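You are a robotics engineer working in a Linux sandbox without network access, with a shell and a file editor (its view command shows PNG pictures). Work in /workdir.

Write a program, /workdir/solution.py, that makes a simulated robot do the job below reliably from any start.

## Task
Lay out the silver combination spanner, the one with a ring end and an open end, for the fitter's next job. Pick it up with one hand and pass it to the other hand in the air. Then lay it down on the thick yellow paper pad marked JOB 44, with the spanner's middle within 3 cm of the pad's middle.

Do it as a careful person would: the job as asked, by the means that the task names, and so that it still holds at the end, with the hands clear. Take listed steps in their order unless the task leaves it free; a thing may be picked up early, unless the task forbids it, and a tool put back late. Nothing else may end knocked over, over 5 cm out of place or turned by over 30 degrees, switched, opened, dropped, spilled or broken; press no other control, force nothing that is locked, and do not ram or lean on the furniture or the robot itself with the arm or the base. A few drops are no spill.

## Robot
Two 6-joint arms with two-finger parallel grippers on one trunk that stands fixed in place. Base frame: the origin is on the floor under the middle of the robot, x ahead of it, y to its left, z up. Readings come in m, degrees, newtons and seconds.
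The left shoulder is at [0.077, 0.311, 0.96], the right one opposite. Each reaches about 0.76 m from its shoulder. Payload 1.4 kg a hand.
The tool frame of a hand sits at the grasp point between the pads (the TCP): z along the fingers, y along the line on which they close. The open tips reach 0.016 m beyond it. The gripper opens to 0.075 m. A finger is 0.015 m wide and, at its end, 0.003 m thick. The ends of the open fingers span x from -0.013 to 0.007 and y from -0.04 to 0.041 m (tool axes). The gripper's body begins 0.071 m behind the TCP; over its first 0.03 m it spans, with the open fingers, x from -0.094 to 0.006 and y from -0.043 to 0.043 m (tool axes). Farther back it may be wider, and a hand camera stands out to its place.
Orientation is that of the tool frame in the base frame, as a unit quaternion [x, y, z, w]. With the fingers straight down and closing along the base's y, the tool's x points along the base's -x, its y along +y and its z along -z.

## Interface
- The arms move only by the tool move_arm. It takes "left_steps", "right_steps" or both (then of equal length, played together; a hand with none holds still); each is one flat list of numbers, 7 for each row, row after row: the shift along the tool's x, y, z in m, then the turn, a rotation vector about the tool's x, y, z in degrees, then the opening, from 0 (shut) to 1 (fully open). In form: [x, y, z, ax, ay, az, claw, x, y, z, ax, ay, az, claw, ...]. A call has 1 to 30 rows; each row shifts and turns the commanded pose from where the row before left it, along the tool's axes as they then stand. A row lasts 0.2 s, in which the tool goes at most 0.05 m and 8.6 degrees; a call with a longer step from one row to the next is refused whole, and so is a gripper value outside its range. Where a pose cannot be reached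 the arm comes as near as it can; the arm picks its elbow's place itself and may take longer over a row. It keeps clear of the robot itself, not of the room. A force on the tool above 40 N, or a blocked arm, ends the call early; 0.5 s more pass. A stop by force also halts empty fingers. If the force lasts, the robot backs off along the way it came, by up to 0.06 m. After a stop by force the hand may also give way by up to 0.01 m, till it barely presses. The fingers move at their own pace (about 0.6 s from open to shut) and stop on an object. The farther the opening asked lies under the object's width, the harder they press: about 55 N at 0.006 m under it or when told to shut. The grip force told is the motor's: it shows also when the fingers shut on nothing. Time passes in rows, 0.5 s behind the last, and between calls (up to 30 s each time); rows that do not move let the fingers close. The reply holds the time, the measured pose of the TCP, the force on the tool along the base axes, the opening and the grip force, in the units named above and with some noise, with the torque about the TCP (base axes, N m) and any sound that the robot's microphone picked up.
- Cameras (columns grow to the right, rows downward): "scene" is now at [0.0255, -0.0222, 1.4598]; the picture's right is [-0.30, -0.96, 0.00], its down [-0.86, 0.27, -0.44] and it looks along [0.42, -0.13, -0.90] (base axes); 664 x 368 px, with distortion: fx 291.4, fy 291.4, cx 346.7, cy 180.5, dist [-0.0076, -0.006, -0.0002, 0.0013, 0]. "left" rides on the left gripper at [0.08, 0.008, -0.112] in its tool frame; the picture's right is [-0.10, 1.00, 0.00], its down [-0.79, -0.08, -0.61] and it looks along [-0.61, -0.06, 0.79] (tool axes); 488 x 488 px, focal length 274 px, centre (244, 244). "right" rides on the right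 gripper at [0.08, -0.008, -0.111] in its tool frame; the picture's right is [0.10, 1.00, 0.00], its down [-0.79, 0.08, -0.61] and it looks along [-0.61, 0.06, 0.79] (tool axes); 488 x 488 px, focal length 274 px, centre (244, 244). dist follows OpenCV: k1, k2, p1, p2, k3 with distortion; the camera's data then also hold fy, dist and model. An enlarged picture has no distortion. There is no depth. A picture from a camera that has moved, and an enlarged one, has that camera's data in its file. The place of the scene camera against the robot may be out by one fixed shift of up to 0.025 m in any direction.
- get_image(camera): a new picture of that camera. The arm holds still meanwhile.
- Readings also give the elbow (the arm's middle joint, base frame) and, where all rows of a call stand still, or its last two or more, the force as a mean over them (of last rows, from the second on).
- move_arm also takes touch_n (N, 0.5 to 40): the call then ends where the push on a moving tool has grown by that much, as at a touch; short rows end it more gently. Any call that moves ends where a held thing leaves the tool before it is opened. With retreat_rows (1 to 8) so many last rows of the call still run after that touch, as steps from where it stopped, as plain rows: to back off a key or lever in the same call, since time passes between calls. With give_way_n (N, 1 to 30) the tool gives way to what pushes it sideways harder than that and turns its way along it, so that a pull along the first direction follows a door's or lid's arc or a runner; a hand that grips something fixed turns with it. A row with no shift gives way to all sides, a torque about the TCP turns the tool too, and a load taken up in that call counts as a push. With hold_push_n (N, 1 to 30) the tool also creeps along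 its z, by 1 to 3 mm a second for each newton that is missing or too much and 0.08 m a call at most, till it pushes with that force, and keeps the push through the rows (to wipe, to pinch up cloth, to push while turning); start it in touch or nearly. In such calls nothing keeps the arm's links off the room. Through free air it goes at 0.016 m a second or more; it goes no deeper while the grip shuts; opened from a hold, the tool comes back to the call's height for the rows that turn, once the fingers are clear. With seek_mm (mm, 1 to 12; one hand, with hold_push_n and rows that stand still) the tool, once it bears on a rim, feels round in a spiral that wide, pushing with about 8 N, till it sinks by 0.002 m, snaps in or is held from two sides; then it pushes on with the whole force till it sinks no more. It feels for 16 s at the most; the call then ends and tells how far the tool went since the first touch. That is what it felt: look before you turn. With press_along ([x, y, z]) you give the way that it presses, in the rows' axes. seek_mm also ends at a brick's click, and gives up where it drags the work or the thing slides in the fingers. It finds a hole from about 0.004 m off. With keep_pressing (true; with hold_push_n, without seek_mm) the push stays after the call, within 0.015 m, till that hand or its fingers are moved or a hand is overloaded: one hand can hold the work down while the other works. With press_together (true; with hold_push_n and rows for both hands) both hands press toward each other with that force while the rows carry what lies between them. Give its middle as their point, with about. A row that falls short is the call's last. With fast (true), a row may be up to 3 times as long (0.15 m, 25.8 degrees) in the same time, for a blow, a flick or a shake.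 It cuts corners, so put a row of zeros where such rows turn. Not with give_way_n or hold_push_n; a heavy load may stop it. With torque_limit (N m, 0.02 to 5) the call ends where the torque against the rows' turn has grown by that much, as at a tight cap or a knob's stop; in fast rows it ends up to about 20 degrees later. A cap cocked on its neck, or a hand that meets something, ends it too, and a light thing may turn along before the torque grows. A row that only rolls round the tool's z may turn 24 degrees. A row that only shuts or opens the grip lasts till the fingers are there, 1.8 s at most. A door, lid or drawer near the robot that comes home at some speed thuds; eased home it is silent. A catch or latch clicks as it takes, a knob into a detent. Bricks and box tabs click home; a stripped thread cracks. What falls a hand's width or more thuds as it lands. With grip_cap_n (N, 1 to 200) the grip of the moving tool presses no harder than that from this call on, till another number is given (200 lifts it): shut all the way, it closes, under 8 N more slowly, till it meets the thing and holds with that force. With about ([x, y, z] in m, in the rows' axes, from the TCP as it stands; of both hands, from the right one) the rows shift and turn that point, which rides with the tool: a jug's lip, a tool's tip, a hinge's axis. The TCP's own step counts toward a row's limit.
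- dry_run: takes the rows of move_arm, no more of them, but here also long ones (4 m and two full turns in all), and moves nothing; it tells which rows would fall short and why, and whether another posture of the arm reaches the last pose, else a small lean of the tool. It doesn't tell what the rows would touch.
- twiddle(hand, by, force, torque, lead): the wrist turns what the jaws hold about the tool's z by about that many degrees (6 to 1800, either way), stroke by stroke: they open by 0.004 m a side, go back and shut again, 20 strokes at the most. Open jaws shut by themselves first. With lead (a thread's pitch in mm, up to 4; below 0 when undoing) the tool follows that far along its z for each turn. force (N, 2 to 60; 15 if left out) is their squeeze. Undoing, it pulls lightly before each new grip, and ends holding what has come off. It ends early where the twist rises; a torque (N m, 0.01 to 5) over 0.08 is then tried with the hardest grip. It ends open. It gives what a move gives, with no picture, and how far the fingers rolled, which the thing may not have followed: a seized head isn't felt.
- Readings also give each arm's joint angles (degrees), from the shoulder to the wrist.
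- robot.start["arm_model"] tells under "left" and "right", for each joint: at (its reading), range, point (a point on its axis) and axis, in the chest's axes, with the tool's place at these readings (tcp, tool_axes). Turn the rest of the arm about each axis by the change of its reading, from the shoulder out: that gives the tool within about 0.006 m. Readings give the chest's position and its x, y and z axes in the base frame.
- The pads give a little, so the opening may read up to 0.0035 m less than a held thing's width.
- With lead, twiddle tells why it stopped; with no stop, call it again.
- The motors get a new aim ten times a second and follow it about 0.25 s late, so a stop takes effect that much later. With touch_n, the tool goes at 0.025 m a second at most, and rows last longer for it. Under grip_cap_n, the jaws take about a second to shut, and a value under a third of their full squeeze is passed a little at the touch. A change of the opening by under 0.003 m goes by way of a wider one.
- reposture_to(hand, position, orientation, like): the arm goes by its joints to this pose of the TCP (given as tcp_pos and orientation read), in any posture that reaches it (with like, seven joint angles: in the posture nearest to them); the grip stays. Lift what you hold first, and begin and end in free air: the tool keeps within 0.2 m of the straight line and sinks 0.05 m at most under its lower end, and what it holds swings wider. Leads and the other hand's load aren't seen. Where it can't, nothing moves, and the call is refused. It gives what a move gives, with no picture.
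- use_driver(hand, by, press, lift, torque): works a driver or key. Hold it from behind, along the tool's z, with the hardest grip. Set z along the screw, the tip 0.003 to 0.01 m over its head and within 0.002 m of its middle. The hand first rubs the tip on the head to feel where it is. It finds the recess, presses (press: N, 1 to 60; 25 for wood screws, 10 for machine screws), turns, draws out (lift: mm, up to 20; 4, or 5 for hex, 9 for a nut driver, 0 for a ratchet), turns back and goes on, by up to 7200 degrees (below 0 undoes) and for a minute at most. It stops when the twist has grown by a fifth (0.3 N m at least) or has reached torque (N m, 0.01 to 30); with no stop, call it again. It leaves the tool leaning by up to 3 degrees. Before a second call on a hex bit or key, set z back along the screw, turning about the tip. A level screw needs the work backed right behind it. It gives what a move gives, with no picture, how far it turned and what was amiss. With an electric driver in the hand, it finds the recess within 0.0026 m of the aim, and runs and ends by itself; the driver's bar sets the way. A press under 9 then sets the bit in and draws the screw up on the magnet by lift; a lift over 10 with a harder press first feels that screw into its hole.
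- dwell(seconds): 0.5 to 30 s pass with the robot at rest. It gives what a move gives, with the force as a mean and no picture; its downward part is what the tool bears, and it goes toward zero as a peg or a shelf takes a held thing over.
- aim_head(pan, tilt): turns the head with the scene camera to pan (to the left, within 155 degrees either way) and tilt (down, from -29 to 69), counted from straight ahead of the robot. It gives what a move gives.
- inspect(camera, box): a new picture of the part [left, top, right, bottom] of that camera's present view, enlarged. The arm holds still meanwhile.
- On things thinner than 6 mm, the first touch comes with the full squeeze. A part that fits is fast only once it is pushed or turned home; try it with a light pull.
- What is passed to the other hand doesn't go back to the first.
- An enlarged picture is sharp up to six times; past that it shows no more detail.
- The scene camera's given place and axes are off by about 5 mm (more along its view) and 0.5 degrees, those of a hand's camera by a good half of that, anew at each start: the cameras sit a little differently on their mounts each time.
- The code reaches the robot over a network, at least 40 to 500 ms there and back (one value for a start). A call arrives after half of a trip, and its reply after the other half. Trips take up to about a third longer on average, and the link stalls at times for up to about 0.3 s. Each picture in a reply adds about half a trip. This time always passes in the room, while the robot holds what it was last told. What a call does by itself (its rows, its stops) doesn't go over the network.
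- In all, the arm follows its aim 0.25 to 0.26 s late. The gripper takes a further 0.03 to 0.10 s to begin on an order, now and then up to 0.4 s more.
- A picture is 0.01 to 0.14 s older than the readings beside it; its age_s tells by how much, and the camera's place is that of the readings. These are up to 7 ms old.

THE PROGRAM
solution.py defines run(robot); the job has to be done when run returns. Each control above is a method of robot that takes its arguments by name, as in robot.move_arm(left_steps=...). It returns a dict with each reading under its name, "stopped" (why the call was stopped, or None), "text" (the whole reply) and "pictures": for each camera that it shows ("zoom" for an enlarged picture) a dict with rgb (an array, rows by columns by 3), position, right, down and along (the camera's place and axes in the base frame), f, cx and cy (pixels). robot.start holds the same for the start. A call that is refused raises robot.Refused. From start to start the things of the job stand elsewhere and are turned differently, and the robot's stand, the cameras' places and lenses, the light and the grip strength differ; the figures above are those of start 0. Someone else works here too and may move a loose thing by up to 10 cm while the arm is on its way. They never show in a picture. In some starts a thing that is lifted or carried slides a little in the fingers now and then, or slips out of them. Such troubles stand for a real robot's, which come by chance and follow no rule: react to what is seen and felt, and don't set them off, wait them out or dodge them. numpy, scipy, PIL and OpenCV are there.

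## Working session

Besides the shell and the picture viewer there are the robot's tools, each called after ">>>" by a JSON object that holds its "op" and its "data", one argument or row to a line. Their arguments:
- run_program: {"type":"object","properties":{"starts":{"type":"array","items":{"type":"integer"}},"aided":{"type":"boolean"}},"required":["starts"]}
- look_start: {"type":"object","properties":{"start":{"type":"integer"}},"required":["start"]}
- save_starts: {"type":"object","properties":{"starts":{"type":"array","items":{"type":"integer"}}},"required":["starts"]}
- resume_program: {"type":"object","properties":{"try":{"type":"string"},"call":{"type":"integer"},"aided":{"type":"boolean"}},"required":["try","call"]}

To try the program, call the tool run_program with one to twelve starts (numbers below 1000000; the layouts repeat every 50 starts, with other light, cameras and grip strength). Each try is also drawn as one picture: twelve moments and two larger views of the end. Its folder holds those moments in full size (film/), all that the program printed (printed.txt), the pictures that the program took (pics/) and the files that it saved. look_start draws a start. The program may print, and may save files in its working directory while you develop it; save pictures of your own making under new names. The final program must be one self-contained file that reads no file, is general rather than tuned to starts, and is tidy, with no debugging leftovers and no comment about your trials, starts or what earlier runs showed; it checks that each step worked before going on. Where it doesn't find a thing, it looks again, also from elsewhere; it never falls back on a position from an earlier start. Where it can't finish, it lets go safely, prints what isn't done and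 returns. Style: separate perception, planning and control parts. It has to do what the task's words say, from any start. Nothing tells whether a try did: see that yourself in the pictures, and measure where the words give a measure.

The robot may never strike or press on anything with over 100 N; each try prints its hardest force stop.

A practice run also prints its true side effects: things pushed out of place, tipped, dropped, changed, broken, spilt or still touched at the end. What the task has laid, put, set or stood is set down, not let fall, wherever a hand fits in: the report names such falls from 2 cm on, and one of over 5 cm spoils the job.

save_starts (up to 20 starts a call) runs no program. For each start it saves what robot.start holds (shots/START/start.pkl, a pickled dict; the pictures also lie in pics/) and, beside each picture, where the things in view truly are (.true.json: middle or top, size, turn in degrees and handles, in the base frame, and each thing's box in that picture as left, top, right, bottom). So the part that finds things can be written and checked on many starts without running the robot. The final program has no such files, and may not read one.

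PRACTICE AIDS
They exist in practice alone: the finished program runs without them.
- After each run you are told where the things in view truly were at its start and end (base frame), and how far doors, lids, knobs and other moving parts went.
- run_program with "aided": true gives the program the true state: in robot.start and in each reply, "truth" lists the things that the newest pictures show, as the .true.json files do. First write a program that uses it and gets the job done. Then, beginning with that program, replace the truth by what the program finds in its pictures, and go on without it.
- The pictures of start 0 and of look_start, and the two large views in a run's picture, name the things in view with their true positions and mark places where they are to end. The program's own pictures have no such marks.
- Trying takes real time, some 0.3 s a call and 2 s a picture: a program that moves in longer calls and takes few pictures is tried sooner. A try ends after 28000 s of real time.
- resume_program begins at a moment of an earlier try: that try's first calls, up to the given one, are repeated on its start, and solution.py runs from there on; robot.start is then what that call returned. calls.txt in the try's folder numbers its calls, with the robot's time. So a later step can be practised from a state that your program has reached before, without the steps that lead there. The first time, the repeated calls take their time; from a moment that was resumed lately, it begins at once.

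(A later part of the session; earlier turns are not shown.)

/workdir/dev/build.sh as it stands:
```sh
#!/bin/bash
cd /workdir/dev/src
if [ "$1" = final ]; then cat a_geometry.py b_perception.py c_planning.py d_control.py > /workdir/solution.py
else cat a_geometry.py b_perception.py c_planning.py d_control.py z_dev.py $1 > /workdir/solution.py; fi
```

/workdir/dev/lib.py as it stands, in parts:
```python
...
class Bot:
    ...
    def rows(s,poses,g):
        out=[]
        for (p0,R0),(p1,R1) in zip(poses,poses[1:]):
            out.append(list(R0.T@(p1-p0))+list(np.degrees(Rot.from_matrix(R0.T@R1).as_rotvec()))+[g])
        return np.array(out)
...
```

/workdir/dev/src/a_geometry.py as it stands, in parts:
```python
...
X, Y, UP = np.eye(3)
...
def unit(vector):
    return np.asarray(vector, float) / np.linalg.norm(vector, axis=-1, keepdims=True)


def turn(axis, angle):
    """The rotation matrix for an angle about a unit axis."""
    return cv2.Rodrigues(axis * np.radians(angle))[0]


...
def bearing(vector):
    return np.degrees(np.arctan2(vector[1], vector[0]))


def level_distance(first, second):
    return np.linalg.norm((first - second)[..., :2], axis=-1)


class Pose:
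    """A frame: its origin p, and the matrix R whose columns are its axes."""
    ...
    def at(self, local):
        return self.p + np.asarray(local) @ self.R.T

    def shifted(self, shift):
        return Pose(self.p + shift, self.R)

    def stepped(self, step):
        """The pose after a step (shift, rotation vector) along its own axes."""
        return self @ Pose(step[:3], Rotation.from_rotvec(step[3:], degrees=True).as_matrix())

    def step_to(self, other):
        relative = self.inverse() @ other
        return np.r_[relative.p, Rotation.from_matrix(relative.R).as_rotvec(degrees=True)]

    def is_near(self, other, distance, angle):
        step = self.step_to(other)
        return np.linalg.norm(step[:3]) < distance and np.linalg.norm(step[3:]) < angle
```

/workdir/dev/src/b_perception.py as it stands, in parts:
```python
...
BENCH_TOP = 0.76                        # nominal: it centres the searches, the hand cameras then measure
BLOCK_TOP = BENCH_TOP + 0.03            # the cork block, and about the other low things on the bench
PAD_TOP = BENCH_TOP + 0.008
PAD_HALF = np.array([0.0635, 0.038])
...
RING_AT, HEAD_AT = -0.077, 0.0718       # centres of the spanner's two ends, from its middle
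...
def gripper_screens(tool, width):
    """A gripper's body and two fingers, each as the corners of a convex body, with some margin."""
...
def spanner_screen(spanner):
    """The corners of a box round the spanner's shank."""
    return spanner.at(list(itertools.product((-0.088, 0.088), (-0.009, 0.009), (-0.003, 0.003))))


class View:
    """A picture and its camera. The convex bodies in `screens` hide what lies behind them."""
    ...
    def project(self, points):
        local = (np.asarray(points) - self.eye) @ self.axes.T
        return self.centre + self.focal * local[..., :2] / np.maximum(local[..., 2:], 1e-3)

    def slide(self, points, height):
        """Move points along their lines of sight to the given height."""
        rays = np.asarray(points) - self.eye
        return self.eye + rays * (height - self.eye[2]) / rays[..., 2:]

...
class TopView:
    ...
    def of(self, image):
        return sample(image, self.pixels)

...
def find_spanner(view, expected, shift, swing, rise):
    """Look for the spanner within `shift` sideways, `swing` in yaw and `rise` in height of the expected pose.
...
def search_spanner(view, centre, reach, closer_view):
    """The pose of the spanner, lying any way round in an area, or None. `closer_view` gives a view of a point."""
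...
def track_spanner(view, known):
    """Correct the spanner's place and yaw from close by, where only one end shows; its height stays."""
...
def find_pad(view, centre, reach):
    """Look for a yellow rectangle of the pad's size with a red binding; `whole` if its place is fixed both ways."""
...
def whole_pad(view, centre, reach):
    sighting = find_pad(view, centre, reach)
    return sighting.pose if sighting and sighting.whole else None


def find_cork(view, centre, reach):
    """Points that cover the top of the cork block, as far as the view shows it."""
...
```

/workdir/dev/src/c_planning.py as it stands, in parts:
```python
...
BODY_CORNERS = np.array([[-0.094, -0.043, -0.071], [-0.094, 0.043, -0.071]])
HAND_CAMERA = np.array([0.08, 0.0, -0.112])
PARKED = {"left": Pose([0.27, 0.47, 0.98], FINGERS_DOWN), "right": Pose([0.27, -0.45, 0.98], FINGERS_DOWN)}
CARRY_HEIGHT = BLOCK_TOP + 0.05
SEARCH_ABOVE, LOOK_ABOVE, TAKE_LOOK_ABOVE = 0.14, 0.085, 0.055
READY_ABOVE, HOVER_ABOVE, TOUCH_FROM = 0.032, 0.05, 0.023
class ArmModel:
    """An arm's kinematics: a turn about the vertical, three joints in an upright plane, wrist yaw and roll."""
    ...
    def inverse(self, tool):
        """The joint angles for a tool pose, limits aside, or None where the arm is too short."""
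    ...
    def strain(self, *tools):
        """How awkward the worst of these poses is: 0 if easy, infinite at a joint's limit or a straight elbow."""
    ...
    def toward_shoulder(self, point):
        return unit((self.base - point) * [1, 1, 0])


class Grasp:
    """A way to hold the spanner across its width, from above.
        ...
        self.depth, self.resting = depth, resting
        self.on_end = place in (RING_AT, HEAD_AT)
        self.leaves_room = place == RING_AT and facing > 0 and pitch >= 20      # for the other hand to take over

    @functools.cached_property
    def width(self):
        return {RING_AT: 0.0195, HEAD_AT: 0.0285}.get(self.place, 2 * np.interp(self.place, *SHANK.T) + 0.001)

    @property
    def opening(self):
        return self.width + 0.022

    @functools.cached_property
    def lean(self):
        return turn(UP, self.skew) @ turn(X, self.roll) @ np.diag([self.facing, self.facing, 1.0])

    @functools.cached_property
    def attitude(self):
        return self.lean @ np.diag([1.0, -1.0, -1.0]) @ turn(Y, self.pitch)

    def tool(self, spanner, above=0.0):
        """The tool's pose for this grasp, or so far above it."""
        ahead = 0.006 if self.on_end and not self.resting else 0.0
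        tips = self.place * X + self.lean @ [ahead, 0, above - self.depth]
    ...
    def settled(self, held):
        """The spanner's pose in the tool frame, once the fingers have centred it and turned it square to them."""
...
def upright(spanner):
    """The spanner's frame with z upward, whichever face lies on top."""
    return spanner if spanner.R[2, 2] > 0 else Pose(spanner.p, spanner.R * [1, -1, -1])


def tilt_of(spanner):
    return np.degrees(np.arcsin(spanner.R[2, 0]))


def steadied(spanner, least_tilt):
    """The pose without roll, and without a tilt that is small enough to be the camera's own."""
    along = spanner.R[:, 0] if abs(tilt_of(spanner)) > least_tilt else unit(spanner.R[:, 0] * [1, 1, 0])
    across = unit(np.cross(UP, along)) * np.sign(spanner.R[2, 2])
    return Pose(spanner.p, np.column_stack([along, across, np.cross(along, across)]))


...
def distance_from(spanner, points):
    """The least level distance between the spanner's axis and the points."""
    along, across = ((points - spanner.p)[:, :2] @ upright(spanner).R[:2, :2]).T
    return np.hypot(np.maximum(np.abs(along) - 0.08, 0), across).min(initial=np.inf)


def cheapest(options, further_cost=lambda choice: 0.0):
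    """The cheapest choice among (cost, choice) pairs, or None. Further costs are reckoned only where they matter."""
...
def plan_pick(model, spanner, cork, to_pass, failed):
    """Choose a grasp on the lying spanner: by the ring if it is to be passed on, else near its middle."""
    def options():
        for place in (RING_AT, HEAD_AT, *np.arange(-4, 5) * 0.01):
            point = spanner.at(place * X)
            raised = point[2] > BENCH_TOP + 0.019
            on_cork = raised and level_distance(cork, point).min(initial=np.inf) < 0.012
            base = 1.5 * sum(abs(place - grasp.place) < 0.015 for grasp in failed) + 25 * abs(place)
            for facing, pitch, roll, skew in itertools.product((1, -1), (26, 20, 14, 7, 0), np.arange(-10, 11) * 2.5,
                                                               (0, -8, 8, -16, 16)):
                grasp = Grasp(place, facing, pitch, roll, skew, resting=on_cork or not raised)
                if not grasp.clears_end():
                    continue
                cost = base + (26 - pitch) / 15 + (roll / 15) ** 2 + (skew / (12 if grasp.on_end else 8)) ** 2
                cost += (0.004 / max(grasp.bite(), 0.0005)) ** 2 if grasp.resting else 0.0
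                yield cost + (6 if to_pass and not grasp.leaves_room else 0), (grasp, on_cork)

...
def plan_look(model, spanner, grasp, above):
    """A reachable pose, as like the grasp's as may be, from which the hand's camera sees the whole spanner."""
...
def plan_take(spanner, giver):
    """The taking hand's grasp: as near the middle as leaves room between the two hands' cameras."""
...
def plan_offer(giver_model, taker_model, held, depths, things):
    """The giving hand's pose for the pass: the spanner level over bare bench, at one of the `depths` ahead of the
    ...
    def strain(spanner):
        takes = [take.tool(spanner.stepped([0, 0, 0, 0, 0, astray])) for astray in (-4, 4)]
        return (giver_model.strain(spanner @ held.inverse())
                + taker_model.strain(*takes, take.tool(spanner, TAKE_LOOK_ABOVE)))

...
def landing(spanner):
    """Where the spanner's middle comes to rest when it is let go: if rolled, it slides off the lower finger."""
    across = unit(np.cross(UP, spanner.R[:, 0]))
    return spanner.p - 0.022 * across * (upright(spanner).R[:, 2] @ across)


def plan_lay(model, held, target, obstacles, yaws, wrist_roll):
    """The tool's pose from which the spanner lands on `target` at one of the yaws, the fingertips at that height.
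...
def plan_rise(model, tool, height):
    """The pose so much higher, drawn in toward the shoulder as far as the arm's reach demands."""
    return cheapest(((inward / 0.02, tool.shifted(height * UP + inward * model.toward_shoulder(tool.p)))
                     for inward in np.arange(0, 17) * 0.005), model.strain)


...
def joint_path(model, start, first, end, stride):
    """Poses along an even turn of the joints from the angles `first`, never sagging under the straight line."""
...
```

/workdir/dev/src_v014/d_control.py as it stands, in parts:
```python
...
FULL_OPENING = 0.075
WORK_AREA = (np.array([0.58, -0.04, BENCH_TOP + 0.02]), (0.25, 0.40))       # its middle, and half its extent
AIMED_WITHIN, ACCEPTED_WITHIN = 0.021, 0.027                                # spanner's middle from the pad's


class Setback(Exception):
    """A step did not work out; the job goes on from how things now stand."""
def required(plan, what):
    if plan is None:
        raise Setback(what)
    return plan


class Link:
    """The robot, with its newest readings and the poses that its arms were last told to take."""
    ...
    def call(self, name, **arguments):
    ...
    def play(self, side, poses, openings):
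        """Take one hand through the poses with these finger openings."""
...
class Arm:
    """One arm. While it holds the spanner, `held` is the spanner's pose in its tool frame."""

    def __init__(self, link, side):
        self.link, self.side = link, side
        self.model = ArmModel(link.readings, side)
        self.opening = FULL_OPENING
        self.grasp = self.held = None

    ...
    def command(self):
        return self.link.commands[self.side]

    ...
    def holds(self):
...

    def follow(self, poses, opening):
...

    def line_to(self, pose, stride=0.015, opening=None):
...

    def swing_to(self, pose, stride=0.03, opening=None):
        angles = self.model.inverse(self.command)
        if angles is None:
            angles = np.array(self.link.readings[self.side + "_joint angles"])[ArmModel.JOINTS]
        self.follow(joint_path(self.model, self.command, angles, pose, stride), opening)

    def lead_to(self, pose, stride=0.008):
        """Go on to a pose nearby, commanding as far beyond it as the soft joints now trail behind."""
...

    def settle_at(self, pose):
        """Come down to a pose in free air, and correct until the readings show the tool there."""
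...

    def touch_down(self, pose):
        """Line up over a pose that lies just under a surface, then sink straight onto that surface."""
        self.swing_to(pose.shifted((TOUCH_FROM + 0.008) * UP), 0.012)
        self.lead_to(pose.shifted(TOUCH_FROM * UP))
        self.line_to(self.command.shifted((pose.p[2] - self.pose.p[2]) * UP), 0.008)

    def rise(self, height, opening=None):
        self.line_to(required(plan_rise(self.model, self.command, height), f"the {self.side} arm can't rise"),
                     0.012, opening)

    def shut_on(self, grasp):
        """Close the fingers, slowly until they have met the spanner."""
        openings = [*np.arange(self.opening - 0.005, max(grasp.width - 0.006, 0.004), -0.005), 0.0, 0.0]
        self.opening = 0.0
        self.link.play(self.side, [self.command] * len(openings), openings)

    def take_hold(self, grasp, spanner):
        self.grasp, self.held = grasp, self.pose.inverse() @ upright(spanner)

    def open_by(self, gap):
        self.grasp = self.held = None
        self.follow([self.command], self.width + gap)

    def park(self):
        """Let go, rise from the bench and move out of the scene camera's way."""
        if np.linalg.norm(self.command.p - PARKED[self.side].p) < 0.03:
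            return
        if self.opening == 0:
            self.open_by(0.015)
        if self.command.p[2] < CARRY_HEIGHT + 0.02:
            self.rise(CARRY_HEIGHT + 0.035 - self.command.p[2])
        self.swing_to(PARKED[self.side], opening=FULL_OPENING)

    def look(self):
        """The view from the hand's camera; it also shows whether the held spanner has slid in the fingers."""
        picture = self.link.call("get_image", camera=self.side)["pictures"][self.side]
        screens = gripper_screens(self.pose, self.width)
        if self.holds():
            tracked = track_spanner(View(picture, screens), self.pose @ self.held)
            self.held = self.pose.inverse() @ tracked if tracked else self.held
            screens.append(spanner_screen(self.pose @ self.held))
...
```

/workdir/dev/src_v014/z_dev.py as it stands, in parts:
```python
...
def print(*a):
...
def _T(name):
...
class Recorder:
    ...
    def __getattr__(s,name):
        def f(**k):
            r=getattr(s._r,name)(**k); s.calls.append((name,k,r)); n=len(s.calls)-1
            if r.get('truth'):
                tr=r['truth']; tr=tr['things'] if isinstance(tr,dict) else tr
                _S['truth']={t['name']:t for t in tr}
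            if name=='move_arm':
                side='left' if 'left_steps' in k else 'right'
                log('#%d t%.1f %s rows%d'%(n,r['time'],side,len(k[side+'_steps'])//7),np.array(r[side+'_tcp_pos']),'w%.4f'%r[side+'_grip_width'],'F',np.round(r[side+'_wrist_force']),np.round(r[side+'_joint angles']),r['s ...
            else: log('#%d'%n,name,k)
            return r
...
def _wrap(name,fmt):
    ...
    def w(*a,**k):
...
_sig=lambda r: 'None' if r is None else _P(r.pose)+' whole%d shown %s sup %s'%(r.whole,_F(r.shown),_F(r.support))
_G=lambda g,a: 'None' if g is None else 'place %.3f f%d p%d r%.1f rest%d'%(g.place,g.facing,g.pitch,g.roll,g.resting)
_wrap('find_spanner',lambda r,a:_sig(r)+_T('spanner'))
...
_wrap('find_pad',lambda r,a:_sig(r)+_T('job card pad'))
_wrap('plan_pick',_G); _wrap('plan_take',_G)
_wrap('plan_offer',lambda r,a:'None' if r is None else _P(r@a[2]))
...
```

```bash
cd /workdir && python3 - <<'E'
p='dev/src/d_control.py'; s=open(p).read()
top=s[:s.index("    def touch_down(self, pose):")]
top=top.replace('''    @property
    def width(self):
        return self.link.readings[self.side + "_grip_width"]
''','''    @property
    def width(self):
        return self.link.readings[self.side + "_grip_width"]

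    @property
    def angles(self):
        return np.array(self.link.readings[self.side + "_joint angles"])[ArmModel.JOINTS]
''')
top=top.replace('''        angles = self.model.inverse(self.command)
        if angles is None:
            angles = np.array(self.link.readings[self.side + "_joint angles"])[ArmModel.JOINTS]
        self.follow(joint_path(self.model, self.command, angles, pose, stride), opening)
''','''        angles = self.model.inverse(self.command)
        self.follow(joint_path(self.model, self.command, self.angles if angles is None else angles, pose, stride),
                    opening)
''')
top=top.replace('''AIMED_WITHIN, ACCEPTED_WITHIN = 0.021, 0.027                                # spanner's middle from the pad's
''','''AIMED_WITHIN, ACCEPTED_WITHIN = 0.021, 0.027                                # spanner's middle from the pad's
NO_POINTS = np.empty((0, 3))
''')
top=top.replace('''    def __init__(self, link, side):
        self.link, self.side = link, side
''','''    def __init__(self, link, side):
        self.link, self.side = link, side
        self.facing = 1 if side == "left" else -1       # its camera toward the other arm, over a crosswise spanner
''')
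rest='''    def touch_down(self, pose):
        """Line up over a pose that lies just under a surface, then sink straight onto that surface."""
        self.swing_to(pose.shifted((TOUCH_FROM + 0.008) * UP), 0.012)
        self.lead_to(pose.shifted(TOUCH_FROM * UP))
        self.line_to(self.command.shifted((pose.p[2] - self.pose.p[2]) * UP), 0.008)

    def hover_over(self, pose, height):
        self.swing_to(required(plan_rise(self.model, pose, height), f"the {self.side} arm can't hover there"), 0.015)

    def rise_to(self, level):
        """Go up until the readings show the tool near this height."""
        for shortfall in (level - self.command.p[2], 0.012):
            if self.pose.p[2] < level - 0.012:
                higher = plan_rise(self.model, self.command, max(shortfall, 0.012))
                self.line_to(required(higher, f"the {self.side} arm can't rise"), 0.012)

    def shut_on(self, grasp):
        """Close the fingers, slowly until they have met the spanner."""
        openings = [*np.arange(self.opening - 0.005, max(grasp.width - 0.006, 0.004), -0.005), 0.0, 0.0]
        self.opening = 0.0
        self.link.play(self.side, [self.command] * len(openings), openings)

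    def take_hold(self, grasp, spanner):
        self.grasp, self.held = grasp, grasp.settled(self.pose.inverse() @ upright(spanner))

    def open_by(self, gap):
        self.grasp = self.held = None
        self.follow([self.command], self.width + gap)

    def park(self):
        """Let go, rise from the bench and move out of the scene camera's way."""
        if level_distance(self.command.p, PARKED[self.side].p) < 0.03:
            return
        if self.opening == 0:
            self.open_by(0.015)
        self.rise_to(CARRY_HEIGHT + 0.025)
        self.swing_to(PARKED[self.side], opening=FULL_OPENING)

    def look(self):
        """The view from the hand's camera; it also shows whether the held spanner has slid in the fingers."""
        picture = self.link.call("get_image", camera=self.side)["pictures"][self.side]
        screens = gripper_screens(self.pose, self.width)
        if self.holds():
            tracked = track_spanner(View(picture, screens), self.pose @ self.held)
            self.held = self.pose.inverse() @ tracked if tracked else self.held
            screens.append(spanner_screen(self.pose @ self.held))
        return View(picture, screens)

    def views_round(self, place):
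        """Views from well above a place and from round about it, each with the point that it looks at."""
        for offset in ((0, 0), (0.07, 0), (-0.04, -0.12), (-0.04, 0.12), (0.06, -0.12), (0.06, 0.12)):
            spot = Pose([*(place[:2] + offset), BENCH_TOP + 0.015], turn(UP, -90 - 10 * self.facing))
            lookout = plan_look(self.model, spot, Grasp(0.0, self.facing, 26), SEARCH_ABOVE)
            if lookout:
                self.swing_to(lookout, 0.02)
                yield self.look(), spot.p


class Head:
    """The scene camera. Its place is known only roughly, so it guides the hands and compares places."""

    def __init__(self, link):
        self.link, self.pan, self.camera = link, None, None

    def look(self, centre, radius, pan=0):
        """An enlarged view that reaches `radius` to each side of a point."""
        if pan != self.pan:
            self.link.call("aim_head", pan=pan, tilt=52)
            self.pan, self.camera = pan, View(self.link.call("get_image", camera="scene")["pictures"]["scene"])
        size = np.array(self.camera.clear.shape[::-1])
        half = size / size[0] * self.camera.focal[0] * radius / ((centre - self.camera.eye) @ self.camera.axes[2])
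        middle = np.clip(self.camera.project(centre), half, size - half)
        box = np.r_[middle - half, middle + half].astype(int).tolist()
        return View(self.link.call("inspect", camera="scene", box=box)["pictures"]["zoom"])

    def survey(self):
        """Search the work area, from more than one way if need be: the spanner's pose, the pad's and the cork."""
        spanner = pad = None
        for pan in (0, 20, -20):
            view = self.look(WORK_AREA[0], 0.46, pan)
            pad = pad or whole_pad(view, *WORK_AREA)
            spanner = spanner or search_spanner(view, *WORK_AREA, lambda point: self.look(point, 0.2, self.pan))
            if spanner and pad:
                break
        return spanner, pad, find_cork(view, *WORK_AREA)


class Job:
    """Pick with the left hand, pass to the right, lay down, check. Each round starts from what the hands hold."""

    ROUNDS, PATIENCE = 40, 6                # rounds in all, and how often the same setback may come

    def __init__(self, robot):
        link = Link(robot)
        self.left, self.right, self.head = Arm(link, "left"), Arm(link, "right"), Head(link)
        self.pad, self.cork, self.pass_depths = None, NO_POINTS, None
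        self.last_place = WORK_AREA[0]
        self.failed_grasps, self.offers_left = [], 0
        self.passed = self.laid = False

    def work(self):
        setbacks = collections.Counter()
        for _ in range(self.ROUNDS):
            try:
                if self.right.holds():
                    self.release_giver()
                    self.lay_on_pad()
                elif self.left.holds() and self.offers_left:
                    self.pass_over()
                elif self.left.holds():
                    self.put_back()
                elif self.check_or_pick():
                    return True
            except (Setback, ValueError, cv2.error) as setback:
                print(f"Setback: {setback}.")
                setbacks[str(setback)] += 1
                if setbacks[str(setback)] == self.PATIENCE:
                    break
        return False

    def check_or_pick(self):
        """With both hands clear, see how things lie. True if the job is done; else pick the spanner up."""
        arm = self.right if self.passed else self.left
        if arm.held:
            self.last_place = (arm.pose @ arm.held).p
        self.right.park()
        self.left.park()
        view, spanner = self.survey(arm)
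        if self.laid:
            off = level_distance(view.slide(spanner.p, self.pad.p[2] + 0.003), self.pad.p)
            print(f"The spanner's middle lies {off * 100:.1f} cm from the pad's.")
            if off < ACCEPTED_WITHIN:
                arm.park()
                return True
        if self.pass_depths is None:
            self.pass_depths = np.linspace(min(spanner.p[0], 0.55), min(spanner.p[0] - 0.07, 0.52), 4)
        self.pick(arm, steadied(Pose([*spanner.p[:2], self.height_of(spanner)], spanner.R), 90))
        return False

    def height_of(self, spanner):
        """The lying spanner's height, judged against the pad so that the camera's own error drops out."""
        return np.clip(spanner.p[2] - self.pad.p[2] + PAD_TOP, BENCH_TOP + 0.004, BLOCK_TOP + 0.002)

    def survey(self, arm):
        """Find the pad, the cork and the spanner, by the head or else by a hand. Gives the spanner with its view."""
        spanner, self.pad, cork = self.head.survey()
        if self.pad is None:
            self.pad = self.search_pad(WORK_AREA[0] - 0.1 * Y)
            self.right.park()
        if spanner:
            if len(cork):
                self.cork = cork + (spanner.p - self.head.camera.slide(spanner.p, self.height_of(spanner))) * [1, 1, 0]
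            return self.head.camera, spanner
        for view, spot in arm.views_round(self.last_place):
            spanner = search_spanner(view, spot, (0.2, 0.22), lambda point: view)
            if spanner:
                self.pad = whole_pad(view, spot, (0.2, 0.22)) or self.pad
                return view, spanner
        raise Setback("the spanner is not to be seen")

    def search_pad(self, place):
        for view, spot in self.right.views_round(place):
            pad = whole_pad(view, spot, (0.25, 0.25))
            if pad:
                return pad
        raise Setback("the pad is not to be seen")

    def pick(self, arm, spanner):
        spanner, grasp = self.line_up(arm, spanner)
        self.laid = False
        self.failed_grasps.append(grasp)
        aim = grasp.tool(spanner)
        (arm.touch_down if grasp.resting else arm.settle_at)(aim)
        if arm.pose.p[2] > aim.p[2] + 0.02:
            raise Setback(f"the {arm.side} fingers stopped short of the spanner")
        arm.shut_on(grasp)
        if abs(arm.width - grasp.width + 0.001) > 0.0045:
            raise Setback(f"the {arm.side} fingers did not shut on the spanner")
        arm.take_hold(grasp, spanner)
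        self.offers_left = 2 if grasp.leaves_room else 0
        arm.rise_to(arm.pose.p[2] + max(CARRY_HEIGHT - spanner.p[2], 0.04))
        if not arm.holds():
            raise Setback("the spanner slipped out as it was lifted")
        self.failed_grasps.pop()

    def line_up(self, arm, spanner):
        """Look from above and again from close by. Gives the spanner's pose and the grasp that the hand is set for."""
        def choose():
            return required(plan_pick(arm.model, spanner, self.cork, arm is self.left, self.failed_grasps),
                            f"the {arm.side} hand can't reach the spanner")

        grasp = choose()
        for _ in range(4):
            lookout = required(plan_look(arm.model, spanner, grasp, LOOK_ABOVE), "there is no place to look from")
            arm.swing_to(lookout, opening=FULL_OPENING)
            view = arm.look()
            sighting = required(find_spanner(view, spanner, shift=0.05, swing=16, rise=0.025),
                                "the spanner is no longer where it was")
            cork = find_cork(view, sighting.pose.p, (0.16, 0.16))
            known = self.cork + (sighting.pose.p - spanner.p) * [1, 1, 0]
            self.cork = cork if len(cork) > 0.75 * len(known) else known
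            spanner, facing = steadied(sighting.pose, 7), grasp.facing
            self.last_place, grasp = spanner.p, choose()
            if sighting.whole and grasp.facing == facing:
                arm.swing_to(grasp.tool(spanner, READY_ABOVE), 0.015, grasp.opening)
                return required(track_spanner(arm.look(), spanner), "the spanner is not under the hand"), grasp
        raise Setback("the hand's camera doesn't show the whole spanner")

    def put_back(self):
        """The left hand's hold is no good for a pass: lay the spanner on its block, where the ring stands free."""
        arm = self.left
        self.right.park()
        arm.look()
        target = np.median(self.cork, axis=0) + 0.004 * Y if len(self.cork) else np.r_[0.52, 0.1, BENCH_TOP]
        tool = required(plan_lay(arm.model, arm.held, target - 0.004 * UP, NO_POINTS, (-90, -95, -100), arm.angles[5]),
                        "the block is out of reach")
        arm.hover_over(tool, HOVER_ABOVE)
        arm.touch_down(tool)
        self.let_go(arm)
        self.failed_grasps = []

    def offer(self):
        giver = self.left
        pad = self.pad.at([[x, y, 0] for x, y in itertools.product(*np.outer(PAD_HALF, np.linspace(-1, 1, 7)))])
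        pose = plan_offer(giver.model, self.right.model, giver.held, self.pass_depths, np.vstack([self.cork, pad]))
        giver.swing_to(required(pose, "there is no place to pass the spanner"), 0.015)

    def pass_over(self):
        giver, taker = self.left, self.right
        self.offers_left -= 1
        taker.park()
        self.offer()
        for attempt in range(5):
            spanner = giver.pose @ giver.held
            grasp = required(plan_take(spanner, giver.pose), "the left hand leaves no room for the right")
            lookout = required(plan_look(taker.model, spanner, grasp, TAKE_LOOK_ABOVE), "there is no place to look from")
            if attempt == 0:
                taker.swing_to(lookout.shifted(0.07 * taker.model.toward_shoulder(lookout.p) + 0.015 * UP))
            taker.line_to(lookout, opening=FULL_OPENING)
            sighting = required(find_spanner(taker.look(), spanner, shift=0.025, swing=16, rise=0.03),
                                "the right hand's camera doesn't show the spanner")
            seen = steadied(sighting.pose, 5)
            giver.held = giver.pose.inverse() @ upright(seen)
            if not sighting.whole:
                continue
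            grasp = required(plan_take(seen, giver.pose), "the left hand leaves no room for the right")
            if attempt < 2 and (abs(tilt_of(seen)) > 9 or taker.model.strain(grasp.tool(seen)) > 1.5):
                taker.rise_to(taker.pose.p[2] + 0.025)
                self.offer()
            elif self.take(grasp, seen):
                return
        raise Setback("the right hand got no hold on the spanner")

    def take(self, grasp, spanner):
        """Grip the offered spanner. The width that the fingers meet tells if they went too deep or not deep enough."""
        taker = self.right
        taker.line_to(grasp.tool(spanner, 0.035), opening=grasp.opening + 0.006)
        for _ in range(3):
            taker.settle_at(grasp.tool(spanner))
            taker.shut_on(grasp)
            excess = taker.width - grasp.width
            if -0.0035 < excess < 0.005:
                taker.take_hold(grasp, spanner)
                return True
            taker.follow([taker.command], grasp.opening + 0.006)
            taker.line_to(grasp.tool(spanner, 0.025))
            if not self.left.holds():
                raise Setback("the spanner slipped out of the left hand")
            spanner = spanner.shifted(UP * (0.005 if excess > 0 else -0.005))
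        return False

    def release_giver(self):
        giver = self.left
        if giver.opening == 0 and not self.passed:
            away = 0.01 * giver.model.toward_shoulder(giver.pose.p) - 0.04 * unit(giver.pose.R[:, 0] * [1, 1, 0])
            giver.open_by(0.02)
            self.passed, self.failed_grasps = self.right.holds(), []
            giver.line_to(giver.command.shifted(away + 0.025 * UP))
        giver.park()
        if not self.right.holds():
            raise Setback("the spanner slipped out of the right hand")

    def lay_on_pad(self):
        """Hover over the pad and look until it is where the hand is set for; touch down, look once more, let go."""
        arm = self.right
        tool = self.laying_pose(PAD_TOP)
        for _ in range(6):
            arm.hover_over(tool, HOVER_ABOVE)
            sighting = find_pad(arm.look(), self.pad.p, (0.2, 0.2))
            self.pad = (sighting.pose if sighting else
                        whole_pad(self.head.look(WORK_AREA[0], 0.46), *WORK_AREA) or self.search_pad(self.pad.p))
            set_for, tool = tool, self.laying_pose(np.clip(self.pad.p[2], PAD_TOP - 0.015, PAD_TOP + 0.02))
            if sighting and sighting.whole and tool.is_near(set_for, 0.04, 25):
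                arm.touch_down(tool)
                sighting = find_pad(arm.look(), self.pad.p, (0.2, 0.2))
                if sighting and level_distance(sighting.pose.p, landing(arm.pose @ arm.held)) < AIMED_WITHIN:
                    self.let_go(arm)
                    self.laid = True
                    return
                arm.rise_to(tool.p[2] + HOVER_ABOVE)
        raise Setback("the spanner could not be brought over the pad")

    def laying_pose(self, level):
        arm = self.right
        target = np.r_[self.pad.p[:2], level - 0.004]
        return required(plan_lay(arm.model, arm.held, target, self.cork, np.arange(0, 360, 5), arm.angles[5]),
                        "the pad is out of reach")

    def let_go(self, arm):
        if not arm.holds():
            raise Setback("the spanner slipped out before it was down")
        self.last_place = (arm.pose @ arm.held).p
        arm.open_by(0.012)

    def wind_up(self):
        """Set down what a hand still holds, clear both hands and tell what is left undone."""
        for arm in (self.right, self.left):
            try:
                if arm.holds() and not (arm is self.right and self.left.holds()):
                    arm.touch_down(arm.pose.shifted((BENCH_TOP - (arm.pose @ arm.held).p[2]) * UP))
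                arm.park()
            except (Setback, ValueError) as setback:
                print(f"Setback: {setback}.")
        print("Not done: the spanner " + ("is not known to lie on the middle of the pad." if self.passed else
                                          "has not been passed to the other hand, nor laid on the pad."))


def run(robot):
    job = Job(robot)
    if job.work():
        print("Done: the spanner was passed from the left hand to the right and lies on the pad.")
    else:
        job.wind_up()
'''
open(p,'w').write(top+rest)

p='dev/src/z_dev.py'; s=open(p).read()
s=s.replace("'place %.3f f%d p%d r%.1f rest%d'%(g.place,g.facing,g.pitch,g.roll,g.resting)","'place %.3f f%d p%d r%.1f sk%d rest%d'%(g.place,g.facing,g.pitch,g.roll,g.skew,g.resting)")
s=s.replace("_wrap('plan_pick',_G)","_wrap('find_cork',lambda r,a:'%d %s'%(len(r),np.median(r,axis=0) if len(r) else '')+_T('sanding block'))\n_wrap('plan_pick',_G)")
s=s.replace("r['stopped'] or '',r.get('sound') or '')","r['stopped'] or '',r.get('sound') or '')")
open(p,'w').write(s)
E
cat > dev/t5.py <<'E'
import pickle,time
exec(''.join(open('/workdir/dev/src/'+f).read() for f in ('a_geometry.py','b_perception.py','c_planning.py','d_control.py')))
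np.set_printoptions(precision=3,suppress=True,linewidth=200)
st=pickle.load(open('/workdir/shots/0/start.pkl','rb'))
L,R=ArmModel(st,'left'),ArmModel(st,'right')
def G(g): return g and 'place %.3f f%d p%d r%.1f sk%d rest%d'%(g.place,g.facing,g.pitch,g.roll,g.skew,g.resting)
def block(x,y): return np.array([[x+a,y+b,0.79] for a in np.arange(-.03,.031,.004) for b in np.arange(-.054,.055,.004)])
def depths(x): return np.linspace(min(x,.55),min(x-.07,.52),4)
if __name__=='__main__':
  for x in (.53,.58,.63):
    for y in (.05,.1,.15):
        t0=time.time(); sp=Pose([x,y,.792],turn(UP,-90)); cork=block(x,y)
        g=plan_pick(L,sp,cork,True,[]); t=g.tool(sp); lk=plan_look(L,sp,g,LOOK_ABOVE)
        held=g.settled(t.inverse()@sp); of=plan_offer(L,R,held,depths(x),cork); s2=of@held; tk=plan_take(s2,of)
        print(x,y,G(g),L.inverse(t).round(),'look',L.inverse(lk).round(),'%.1fs'%(time.time()-t0))
        print('      offer',s2.p,round(bearing(s2.R[:,0])),s2.R[2,1].round(2),L.inverse(of).round(),'take',G(tk),R.inverse(tk.tool(s2)).round(),((tk.tool(s2).at(HAND_CAMERA)-of.at(HAND_CAMERA))@s2.R[:,0]).round(3))
  held=tk.tool(s2).inverse()@s2
  for p in ([.42,-.29],[.42,0],[.55,-.15],[.7,-.29],[.7,0],[.671,-.022],[.74,-.05],[.74,0],[.78,-.2],[.65,.08],[.4,-.38]):
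    t0=time.time(); t=plan_lay(R,held,np.array([*p,.764]),np.zeros((0,3)),np.arange(0,360,5),108)
    if t is None: print(p,None); continue
    s=t@held; print(p,s.p,round(bearing(s.R[:,0])),np.degrees(np.arcsin(s.R[2,1])).round(),R.inverse(t).round(),plan_rise(R,t,.05).p-t.p,t.at(BODY_CORNERS)[:,2].min().round(3),'%.1fs'%(time.time()-t0))
E
python3 dev/t5.py
```

```text
0.53 0.05 place -0.077 f1 p26 r0.0 sk0 rest0 [ 8. 57. 72. 48. 64. 98.] look [ 14.  51.  60.  63.  65. 105.] 0.2s
      offer [ 0.483 -0.14   0.84 ] -100 0.0 [ 29.  65.  44.  62.  66. 111.] take place 0.010 f-1 p26 r0.0 sk0 rest0 [  5.  36.  98.  39.  65. 107.] 0.044
0.53 0.1 place -0.077 f1 p26 r0.0 sk0 rest0 [ 1. 56. 72. 51. 64. 92.] look [ 8. 49. 63. 64. 64. 99.] 0.2s
      offer [ 0.483 -0.14   0.84 ] -100 0.0 [ 29.  65.  44.  62.  66. 111.] take place 0.010 f-1 p26 r0.0 sk0 rest0 [  5.  36.  98.  39.  65. 107.] 0.044
0.53 0.15 place -0.077 f1 p26 r0.0 sk0 rest0 [-5. 58. 70. 55. 64. 85.] look [ 2. 49. 63. 67. 64. 92.] 0.2s
      offer [ 0.53 -0.04  0.84] -90 0.0 [ 18.  56.  62.  54.  65. 110.] take place 0.010 f-1 p26 r0.0 sk0 rest0 [ 16.  54.  64.  54.  65. 108.] 0.044
0.58 0.05 place -0.077 f1 p26 r0.0 sk0 rest0 [ 7. 72. 42. 63. 64. 98.] look [ 13.  59.  45.  65.  66. 104.] 0.2s
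      offer [ 0.51 -0.04  0.84] -90 0.0 [ 19.  51.  72.  49.  65. 111.] take place 0.010 f-1 p26 r0.0 sk0 rest0 [ 17.  49.  73.  49.  65. 108.] 0.044
0.58 0.1 place -0.077 f1 p26 r0.0 sk0 rest0 [ 1. 72. 42. 66. 64. 91.] look [ 7. 62. 38. 74. 65. 98.] 0.2s
      offer [ 0.51 -0.06  0.84] -90 0.0 [ 21.  52.  69.  49.  66. 113.] take place 0.010 f-1 p26 r0.0 sk0 rest0 [ 14.  49.  75.  50.  65. 106.] 0.044
0.58 0.15 place -0.077 f1 p26 r2.5 sk0 rest0 [-4. 70. 46. 64. 64. 85.] look [ 2. 62. 38. 76. 64. 92.] 0.2s
      offer [ 0.55 -0.04  0.84] -90 0.0 [ 17.  62.  50.  59.  65. 109.] take place 0.010 f-1 p26 r0.0 sk0 rest0 [ 15.  60.  53.  59.  65. 107.] 0.044
0.63 0.05 place -0.077 f1 p26 r12.5 sk8 rest0 [  7.  67.  53.  41.  68. 106.] look [ 14.  57.  52.  50.  70. 112.] 0.3s
      offer [0.55 0.   0.84] -90 -0.0 [ 14.  54.  65.  52.  68. 114.] take place 0.015 f-1 p26 r0.0 sk0 rest0 [ 19.  63.  47.  60.  66. 111.] 0.045
0.63 0.1 place -0.077 f1 p26 r12.5 sk8 rest0 [  2.  67.  54.  43.  67. 101.] look [  8.  54.  56.  51.  68. 107.] 0.3s
      offer [0.55 0.   0.84] -90 -0.0 [ 14.  54.  65.  52.  68. 114.] take place 0.015 f-1 p26 r0.0 sk0 rest0 [ 19.  63.  47.  60.  66. 111.] 0.045
0.63 0.15 place -0.077 f1 p26 r12.5 sk8 rest0 [-4. 68. 51. 47. 65. 95.] look [  3.  53.  57.  52.  67. 101.] 0.3s
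      offer [0.55 0.   0.84] -90 -0.0 [ 14.  54.  65.  52.  68. 114.] take place 0.015 f-1 p26 r0.0 sk0 rest0 [ 19.  63.  47.  60.  66. 111.] 0.045
[0.42, -0.29] [ 0.42  -0.29   0.774] -125 -0.0 [-19.  29. 130.  13.  65. 108.] [0.   0.   0.05] 0.802 0.0s
[0.42, 0] [0.42  0.    0.774] -80 -0.0 [ 24.  47.  95.  31.  65. 105.] [0.   0.   0.05] 0.802 0.1s
[0.55, -0.15] [ 0.55  -0.15   0.774] -105 -0.0 [  3.  53.  83.  36.  65. 110.] [0.   0.   0.05] 0.802 0.0s
[0.7, -0.29] [ 0.696 -0.288  0.775] -120 12.0 [ -9.  77.  36.  46.  70. 112.] [-0.005  0.     0.05 ] 0.794 0.2s
[0.7, 0] [0.688 0.002 0.776] -98 32.0 [ 19.  80.  34.  29.  83. 111.] [-0.005 -0.002  0.05 ] 0.787 1.6s
[0.671, -0.022] [ 0.658 -0.024  0.776] -95 20.0 [ 15.  78.  36.  38.  72. 110.] [-0.005 -0.002  0.05 ] 0.788 0.5s
[0.74, -0.05] [ 0.722 -0.049  0.776] -103 36.0 [ 15.  81.  35.  24.  85. 110.] [-0.005 -0.002  0.05 ] 0.783 2.1s
[0.74, 0] [0.721 0.001 0.776] -103 40.0 [ 20.  84.  30.  21.  89. 113.] [-0.005 -0.002  0.05 ] 0.779 2.7s
[0.78, -0.2] [ 0.763 -0.195  0.776] -118 36.0 [  3.  80.  36.  23.  87. 113.] [-0.005 -0.001  0.05 ] 0.783 2.2s
[0.65, 0.08] [0.64  0.08  0.777] -90 28.0 [ 26.  81.  33.  30.  78. 113.] [-0.004 -0.003  0.05 ] 0.781 1.5s
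[0.4, -0.38] [ 0.4   -0.38   0.774] -140 -0.0 [-35.  28. 133.  12.  65. 107.] [0.   0.   0.05] 0.802 0.0s
```

```bash
cd /workdir && python3 - <<'E'
p='dev/src/c_planning.py'; s=open(p).read()
s=s.replace("(roll / 15) ** 2 + (skew / (12 if grasp.on_end else 8)) ** 2","(roll / 15) ** 2 + abs(skew) / (7 if grasp.on_end else 5)")
open(p,'w').write(s)
E
cat > dev/t16.py <<'E'
exec(open('/workdir/dev/t5.py').read().split("if __name__")[0])
def S(g): return '      ----      ' if not g else '%s%+d p%2d r%+3.0f s%+3d'%({RING_AT:'R ',HEAD_AT:'H '}.get(g.place,'%+d'%round(g.place*100)),g.facing,g.pitch,g.roll,g.skew)
print('LEFT, block .58 .1'); cork=block(.58,.1); tm=0
for yaw in (-70,-90,-110):
  for x in (.48,.52,.56,.60,.65):
    o=[]
    for y in (-.14,-.08,-.02,.04,.1):
        sp=Pose([x,y,.764],turn(UP,yaw))
        if distance_from(sp,cork)<0.008: o.append(' '*17); continue
        t0=time.time(); g=plan_pick(L,sp,cork,True,[]); tm=max(tm,time.time()-t0); o.append(S(g)+('' if not g or plan_look(L,sp,g,LOOK_ABOVE) else '!'))
    print(yaw,x,' | '.join(o))
print(tm,'RIGHT')
for yaw in (-70,-95,-120):
  for x in (.42,.55,.60,.65,.70):
    o=[]
    for y in (-.3,-.2,-.1,0):
        sp=Pose([x,y,.768],turn(UP,yaw)); g=plan_pick(R,sp,cork[:0],False,[]); o.append(S(g)+('' if not g or plan_look(R,sp,g,LOOK_ABOVE) else '!'))
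    print(yaw,x,' | '.join(o))
E
python3 dev/t16.py
```

```text
LEFT, block .58 .1
-70 0.48 R -1 p 0 r+18 s-16 | R -1 p 0 r +8 s +0 | R +1 p26 r +0 s-16 | R +1 p20 r +0 s-16 | R +1 p20 r +0 s -8
-70 0.52 R -1 p 0 r+25 s-16 | R -1 p 0 r+15 s -8 | R +1 p20 r -2 s-16 | R +1 p20 r +0 s-16 | R +1 p20 r +0 s -8
-70 0.56       ----       | R -1 p 0 r+20 s-16 | -4-1 p 0 r+18 s-16 |                   |                  
-70 0.6       ----       | R +1 p26 r+25 s-16 |                   |                   |                  
-70 0.65       ----       | R +1 p20 r+15 s-16 | R +1 p20 r+10 s-16 | -2+1 p20 r+15 s-16 | R +1 p20 r +5 s -8
-90 0.48 R +1 p20 r +0 s-16 | R +1 p20 r +0 s -8 | R +1 p20 r +0 s +0 | R +1 p20 r +0 s +0 | R +1 p20 r +0 s +0
-90 0.52 R +1 p20 r +2 s -8 | -2+1 p20 r +2 s -8 | +0+1 p14 r +0 s -8 | R +1 p20 r+12 s +8 | R +1 p20 r +0 s +0
-90 0.56 R +1 p20 r+12 s -8 | R +1 p 0 r+12 s -8 |                   |                   |                  
-90 0.6 R +1 p20 r+20 s -8 | R +1 p 7 r+15 s +0 |                   |                   |                  
-90 0.65       ----       | R +1 p26 r+22 s +0 | R +1 p20 r+20 s +0 | R +1 p20 r+18 s +0 | R +1 p20 r+12 s +8
-110 0.48 R +1 p20 r +8 s +0 | R +1 p20 r+10 s +0 | R +1 p20 r+10 s+16 | R +1 p20 r +8 s+16 | R +1 p20 r +0 s +0
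-110 0.52 R +1 p20 r+12 s +8 | -1+1 p20 r +5 s +8 |                   |                   | R +1 p20 r +0 s +8
-110 0.56 R +1 p20 r+18 s+16 | -3+1 p20 r+10 s+16 |                   |                   |                  
-110 0.6 R +1 p26 r+25 s+16 | R +1 p 7 r+22 s+16 | +1+1 p14 r+15 s+16 |                   |                  
-110 0.65       ----       |       ----       |       ----       | R -1 p14 r+22 s-16 | R -1 p 0 r+22 s-16
1.3160285949707031 RIGHT
-70 0.42 +0+1 p20 r +0 s +0 | +0+1 p20 r +0 s +0 | +0+1 p20 r +0 s +0 | +0-1 p20 r +0 s +0
-70 0.55 +0+1 p20 r +0 s +0 | +0+1 p20 r +0 s +0 | +0-1 p20 r +5 s +0 | +0-1 p20 r +5 s -8
-70 0.6 +0+1 p20 r +0 s +0 | +0+1 p20 r +5 s +0 | R -1 p14 r+12 s +0 | R -1 p20 r+18 s -8
-70 0.65 R +1 p20 r +8 s +0 | R +1 p20 r+10 s+16 | R -1 p20 r+18 s-16 | R -1 p26 r+25 s-16
-70 0.7 R +1 p20 r+15 s +8 | R +1 p20 r+20 s+16 |       ----       |       ----      
-95 0.42 +0+1 p20 r +0 s +0 | +0+1 p20 r +0 s +0 | +0+1 p20 r +0 s +0 | +0+1 p 7 r +2 s +0
-95 0.55 +0+1 p20 r +0 s +0 | +0-1 p20 r +0 s +0 | +0-1 p20 r +0 s +0 | +0-1 p26 r +0 s +8
-95 0.6 +0-1 p20 r +5 s +0 | +0-1 p20 r +2 s +0 | +0-1 p20 r +2 s +0 | +4-1 p26 r +2 s +0
-95 0.65 R -1 p20 r+12 s -8 | R -1 p20 r+12 s -8 | +3-1 p26 r +8 s -8 | +4-1 p26 r+15 s +0
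-95 0.7 R -1 p20 r+20 s-16 | -4-1 p26 r+18 s-16 | H -1 p14 r+25 s +0 | H -1 p20 r+25 s -8
-120 0.42 +0+1 p20 r +0 s +0 | +0+1 p20 r +0 s +0 | +0+1 p14 r +0 s +0 | +0+1 p 0 r +0 s +0
-120 0.55 +0-1 p20 r +0 s +0 | +0+1 p 0 r +2 s +0 | +4+1 p 0 r +5 s +0 | H +1 p 0 r +5 s+16
-120 0.6 +0-1 p26 r +0 s +0 | +1-1 p26 r +0 s +8 | H -1 p20 r +0 s+16 | H +1 p 0 r+25 s +8
-120 0.65 +0-1 p26 r +2 s +0 | +3-1 p26 r +0 s +8 | H -1 p26 r +0 s+16 |       ----      
-120 0.7 H -1 p26 r +2 s -8 | H -1 p26 r +2 s +0 | +4-1 p26 r+15 s+16 |       ----      
```

```bash
cd /workdir && dev/build.sh && python3 -m pyflakes solution.py 2>/dev/null | head; python3 -c "
import ast;ast.parse(open('/workdir/solution.py').read())"; awk 'length>120{print FILENAME": "FNR}' dev/src/[a-d]_*.py
```

```text
dev/src/d_control.py: 351
```

>>> {"op": "run_program", "data": {
  "starts": [26,29],
  "aided": true
}}

```text
start 26: the program ran to its end; ended at 83 s after 37 calls; force stops 0; side effects: none; picture: runs/015_start26/film.png
truly, at the start (base frame, m): spanner middle [0.58, 0.15, 0.792], turned -90.0 degrees; job card pad middle [0.648, -0.086, 0.764], turned 41.0 degrees; sanding block middle [0.58, 0.15, 0.775], turned -90.0 degrees; sponge middle [0.5, 0.77, 0.776]
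truly, at the end (base frame, m): spanner middle [0.645, -0.084, 0.772], turned -101.0 degrees; job card pad middle [0.645, -0.083, 0.764], turned 41.0 degrees; sponge middle [0.5, 0.77, 0.776]; nut driver middle [0.661, 0.43, 0.775], turned -90.0 degrees
truly, parts that move: gauge slider slides from 0 (shut) to 98 (open) mm: 0 at the start, 0 to 0 on the way, 0 at the end
The spanner's middle lies 0.1 cm from the pad's.
Done: the spanner was passed from the left hand to the right and lies on the pad.

start 29: the program ran to its end; ended at 93 s after 40 calls; force stops 0; side effects: none; picture: runs/015_start29/film.png
truly, at the start (base frame, m): spanner middle [0.58, 0.05, 0.792], turned -90.0 degrees; job card pad middle [0.548, -0.292, 0.764], turned 33.0 degrees; nut driver middle [0.474, 0.33, 0.775], turned -90.0 degrees; sponge middle [0.5, 0.67, 0.776]; sanding block middle [0.58, 0.05, 0.775], turned -90.0 degrees; wire brush middle [0.645, 0.75, 0.78], turned -88.0 degrees; degreaser bottle middle [0.52, 0.86, 0.872], turned -70.0 degrees; splayed bracket middle [0.768, 0.48, 0.779], turned -95.0 degrees
truly, at the end (base frame, m): spanner middle [0.556, -0.293, 0.772], turned -119.0 degrees; job card pad middle [0.556, -0.294, 0.764], turned 33.0 degrees; nut driver middle [0.474, 0.33, 0.775], turned -90.0 degrees; sponge middle [0.5, 0.67, 0.776]
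truly, parts that move: gauge slider slides from 0 (shut) to 98 (open) mm: 0 at the start, 0 to 0 on the way, 0 at the end; bend key slides from 0 (shut) to 5 (open) mm: -0 at the start, -0 to -0 on the way, -0 at the end
The spanner's middle lies 0.1 cm from the pad's.
Done: the spanner was passed from the left hand to the right and lies on the pad.
```

```bash
cd /workdir && cat > dev/mkdrop.py <<'E'
"""usage: mkdrop.py 'start:left:right' ...  -> dev/src/x_drop.py (practice harness: opens a hand on purpose to rehearse recovery)"""
import sys,pickle,numpy as np
tab=[]
for a in sys.argv[1:]:
    s,l,r=a.split(':'); st=pickle.load(open('/workdir/shots/%d/start.pkl'%(int(s)%50),'rb'))
    tab.append(([round(float(v),4) for v in list(st['left_tcp_pos'])+list(st['right_tcp_pos'])],l,r))
open('/workdir/dev/src/x_drop.py','w').write('''
_TAB=%r
_D={}
_init=Job.__init__
def _i(s,robot):
    _init(s,robot); k=np.r_[robot.start['left_tcp_pos'],robot.start['right_tcp_pos']]
    _,_D['l'],_D['r']=min(_TAB,key=lambda t:np.linalg.norm(k-t[0])); print('scenario',_D)
Job.__init__=_i
def _drop(arm):
    held=arm.held; arm.open_by(0.03); arm.held=held; arm.opening=0; arm.link.readings[arm.side+'_grip_width']=0.0
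    raise Setback('rehearsed drop')
_po=Job.pass_over
def _p(s):
    l=_D['l']; _D['l']=''
    if l=='offer': s.offer(); _drop(s.left)
    elif l=='back': s.offers_left=0; return
    elif l:
        dx,dy,dyaw=map(float,l.split(','))
        sp=s.left.pose@s.left.held; sp=Pose([sp.p[0]+dx,sp.p[1]+dy,0.835],turn(UP,bearing(sp.R[:,0])+dyaw))
        best=cheapest(((abs(r)/10,Pose(sp.p,sp.R@turn(X,r))@s.left.held.inverse()) for r in range(-40,41,4)),s.left.model.strain)
        s.left.swing_to(best,0.015); _drop(s.left)
    _po(s)
Job.pass_over=_p
_lp=Job.lay_on_pad
def _l(s):
    r=_D['r']; _D['r']=''
    if r:
        goal=plan_rise(s.right.model,s.laying_pose(PAD_TOP),HOVER_ABOVE); c=s.right.command
        s.right.swing_to(c.stepped(c.step_to(goal)*float(r)),0.015); _drop(s.right)
    _lp(s)
Job.lay_on_pad=_l
'''%tab)
E
python3 dev/mkdrop.py 1:offer:0.05 2:0,-0.07,0:1 3:-0.035,-0.02,0:0.6 4:0.04,0,0:0.8 5:-0.03,-0.05,15:1 7:0,0,0:0.5 && dev/build.sh x_drop.py
cat > dev/sh.py <<'E'
"""short view of a run's log"""
import sys,re
for run in sys.argv[1:]:
    print('=====',run)
    for l in open('/workdir/runs/%s/out.txt'%run):
        l=l.rstrip()
        if l.startswith('>>>'): print(l[:130])
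        elif 'plan_pick' in l or 'plan_offer' in l: print(re.sub(r' \(.*s\)$','',l))
        elif 'find_spanner' in l: print(re.sub(r'shown.*sup','',re.sub(r' \([0-9.]*s\)$','',l)).replace('find_spanner','fs').replace(' tNone',''))
        elif re.search(r' w0\.0[0-2]',l) and re.search(r'rows[6-9] ',l) and last_open: print('      shut',l[:70])
        m=re.search(r'(left|right) rows.* w(0\.\d+)',l)
        if m: last_open=float(m.group(2))>0.031
        elif 'last_open' not in dir(): last_open=False
E
python3 - <<'E'
import json,glob
for s in range(30):
    d=json.load(open(sorted(glob.glob(f'/workdir/shots/{s}/pics/*scene*.true.json'))[0])); d=d['things'] if isinstance(d,dict) else d
    t={x['name']:x for x in d}; print(s,t['spanner']['centre'][:2] if 'spanner' in t else None,t['job card pad']['centre'][:2] if 'job card pad' in t else None,end=' ; ')
E
```

```text
0 [0.63, 0.1] [0.518, -0.143] ; 1 [0.58, 0.1] [0.64, -0.232] ; 2 [0.53, 0.1] [0.416, -0.132] ; 3 [0.63, 0.1] [0.654, -0.258] ; 4 [0.58, 0.1] [0.671, -0.022] ; 5 [0.58, 0.15] [0.577, -0.122] ; 6 [0.63, 0.1] [0.592, -0.086] ; 7 [0.58, 0.05] [0.456, -0.048] ; 8 [0.53, 0.1] [0.519, -0.095] ; 9 [0.58, 0.15] [0.49, -0.107] ; 10 [0.63, 0.1] [0.683, -0.104] ; 11 [0.58, 0.1] [0.478, -0.17] ; 12 [0.58, 0.05] [0.638, -0.163] ; 13 [0.58, 0.15] [0.603, -0.114] ; 14 [0.58, 0.1] [0.621, -0.053] ; 15 [0.58, 0.15] [0.497, -0.037] ; 16 [0.58, 0.15] [0.537, -0.04] ; 17 [0.63, 0.1] [0.613, -0.153] ; 18 [0.58, 0.05] [0.669, -0.084] ; 19 [0.63, 0.1] [0.696, -0.196] ; 20 [0.58, 0.05] [0.558, -0.268] ; 21 [0.58, 0.1] [0.502, -0.021] ; 22 [0.53, 0.15] [0.569, -0.002] ; 23 [0.58, 0.1] [0.514, -0.248] ; 24 [0.63, 0.1] [0.527, -0.21] ; 25 [0.63, 0.1] [0.676, -0.187] ; 26 [0.58, 0.15] [0.648, -0.086] ; 27 [0.63, 0.15] [0.63, -0.102] ; 28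 [0.63, 0.15] [0.656, -0.051] ; 29 [0.58, 0.05] [0.548, -0.292] ; 
```

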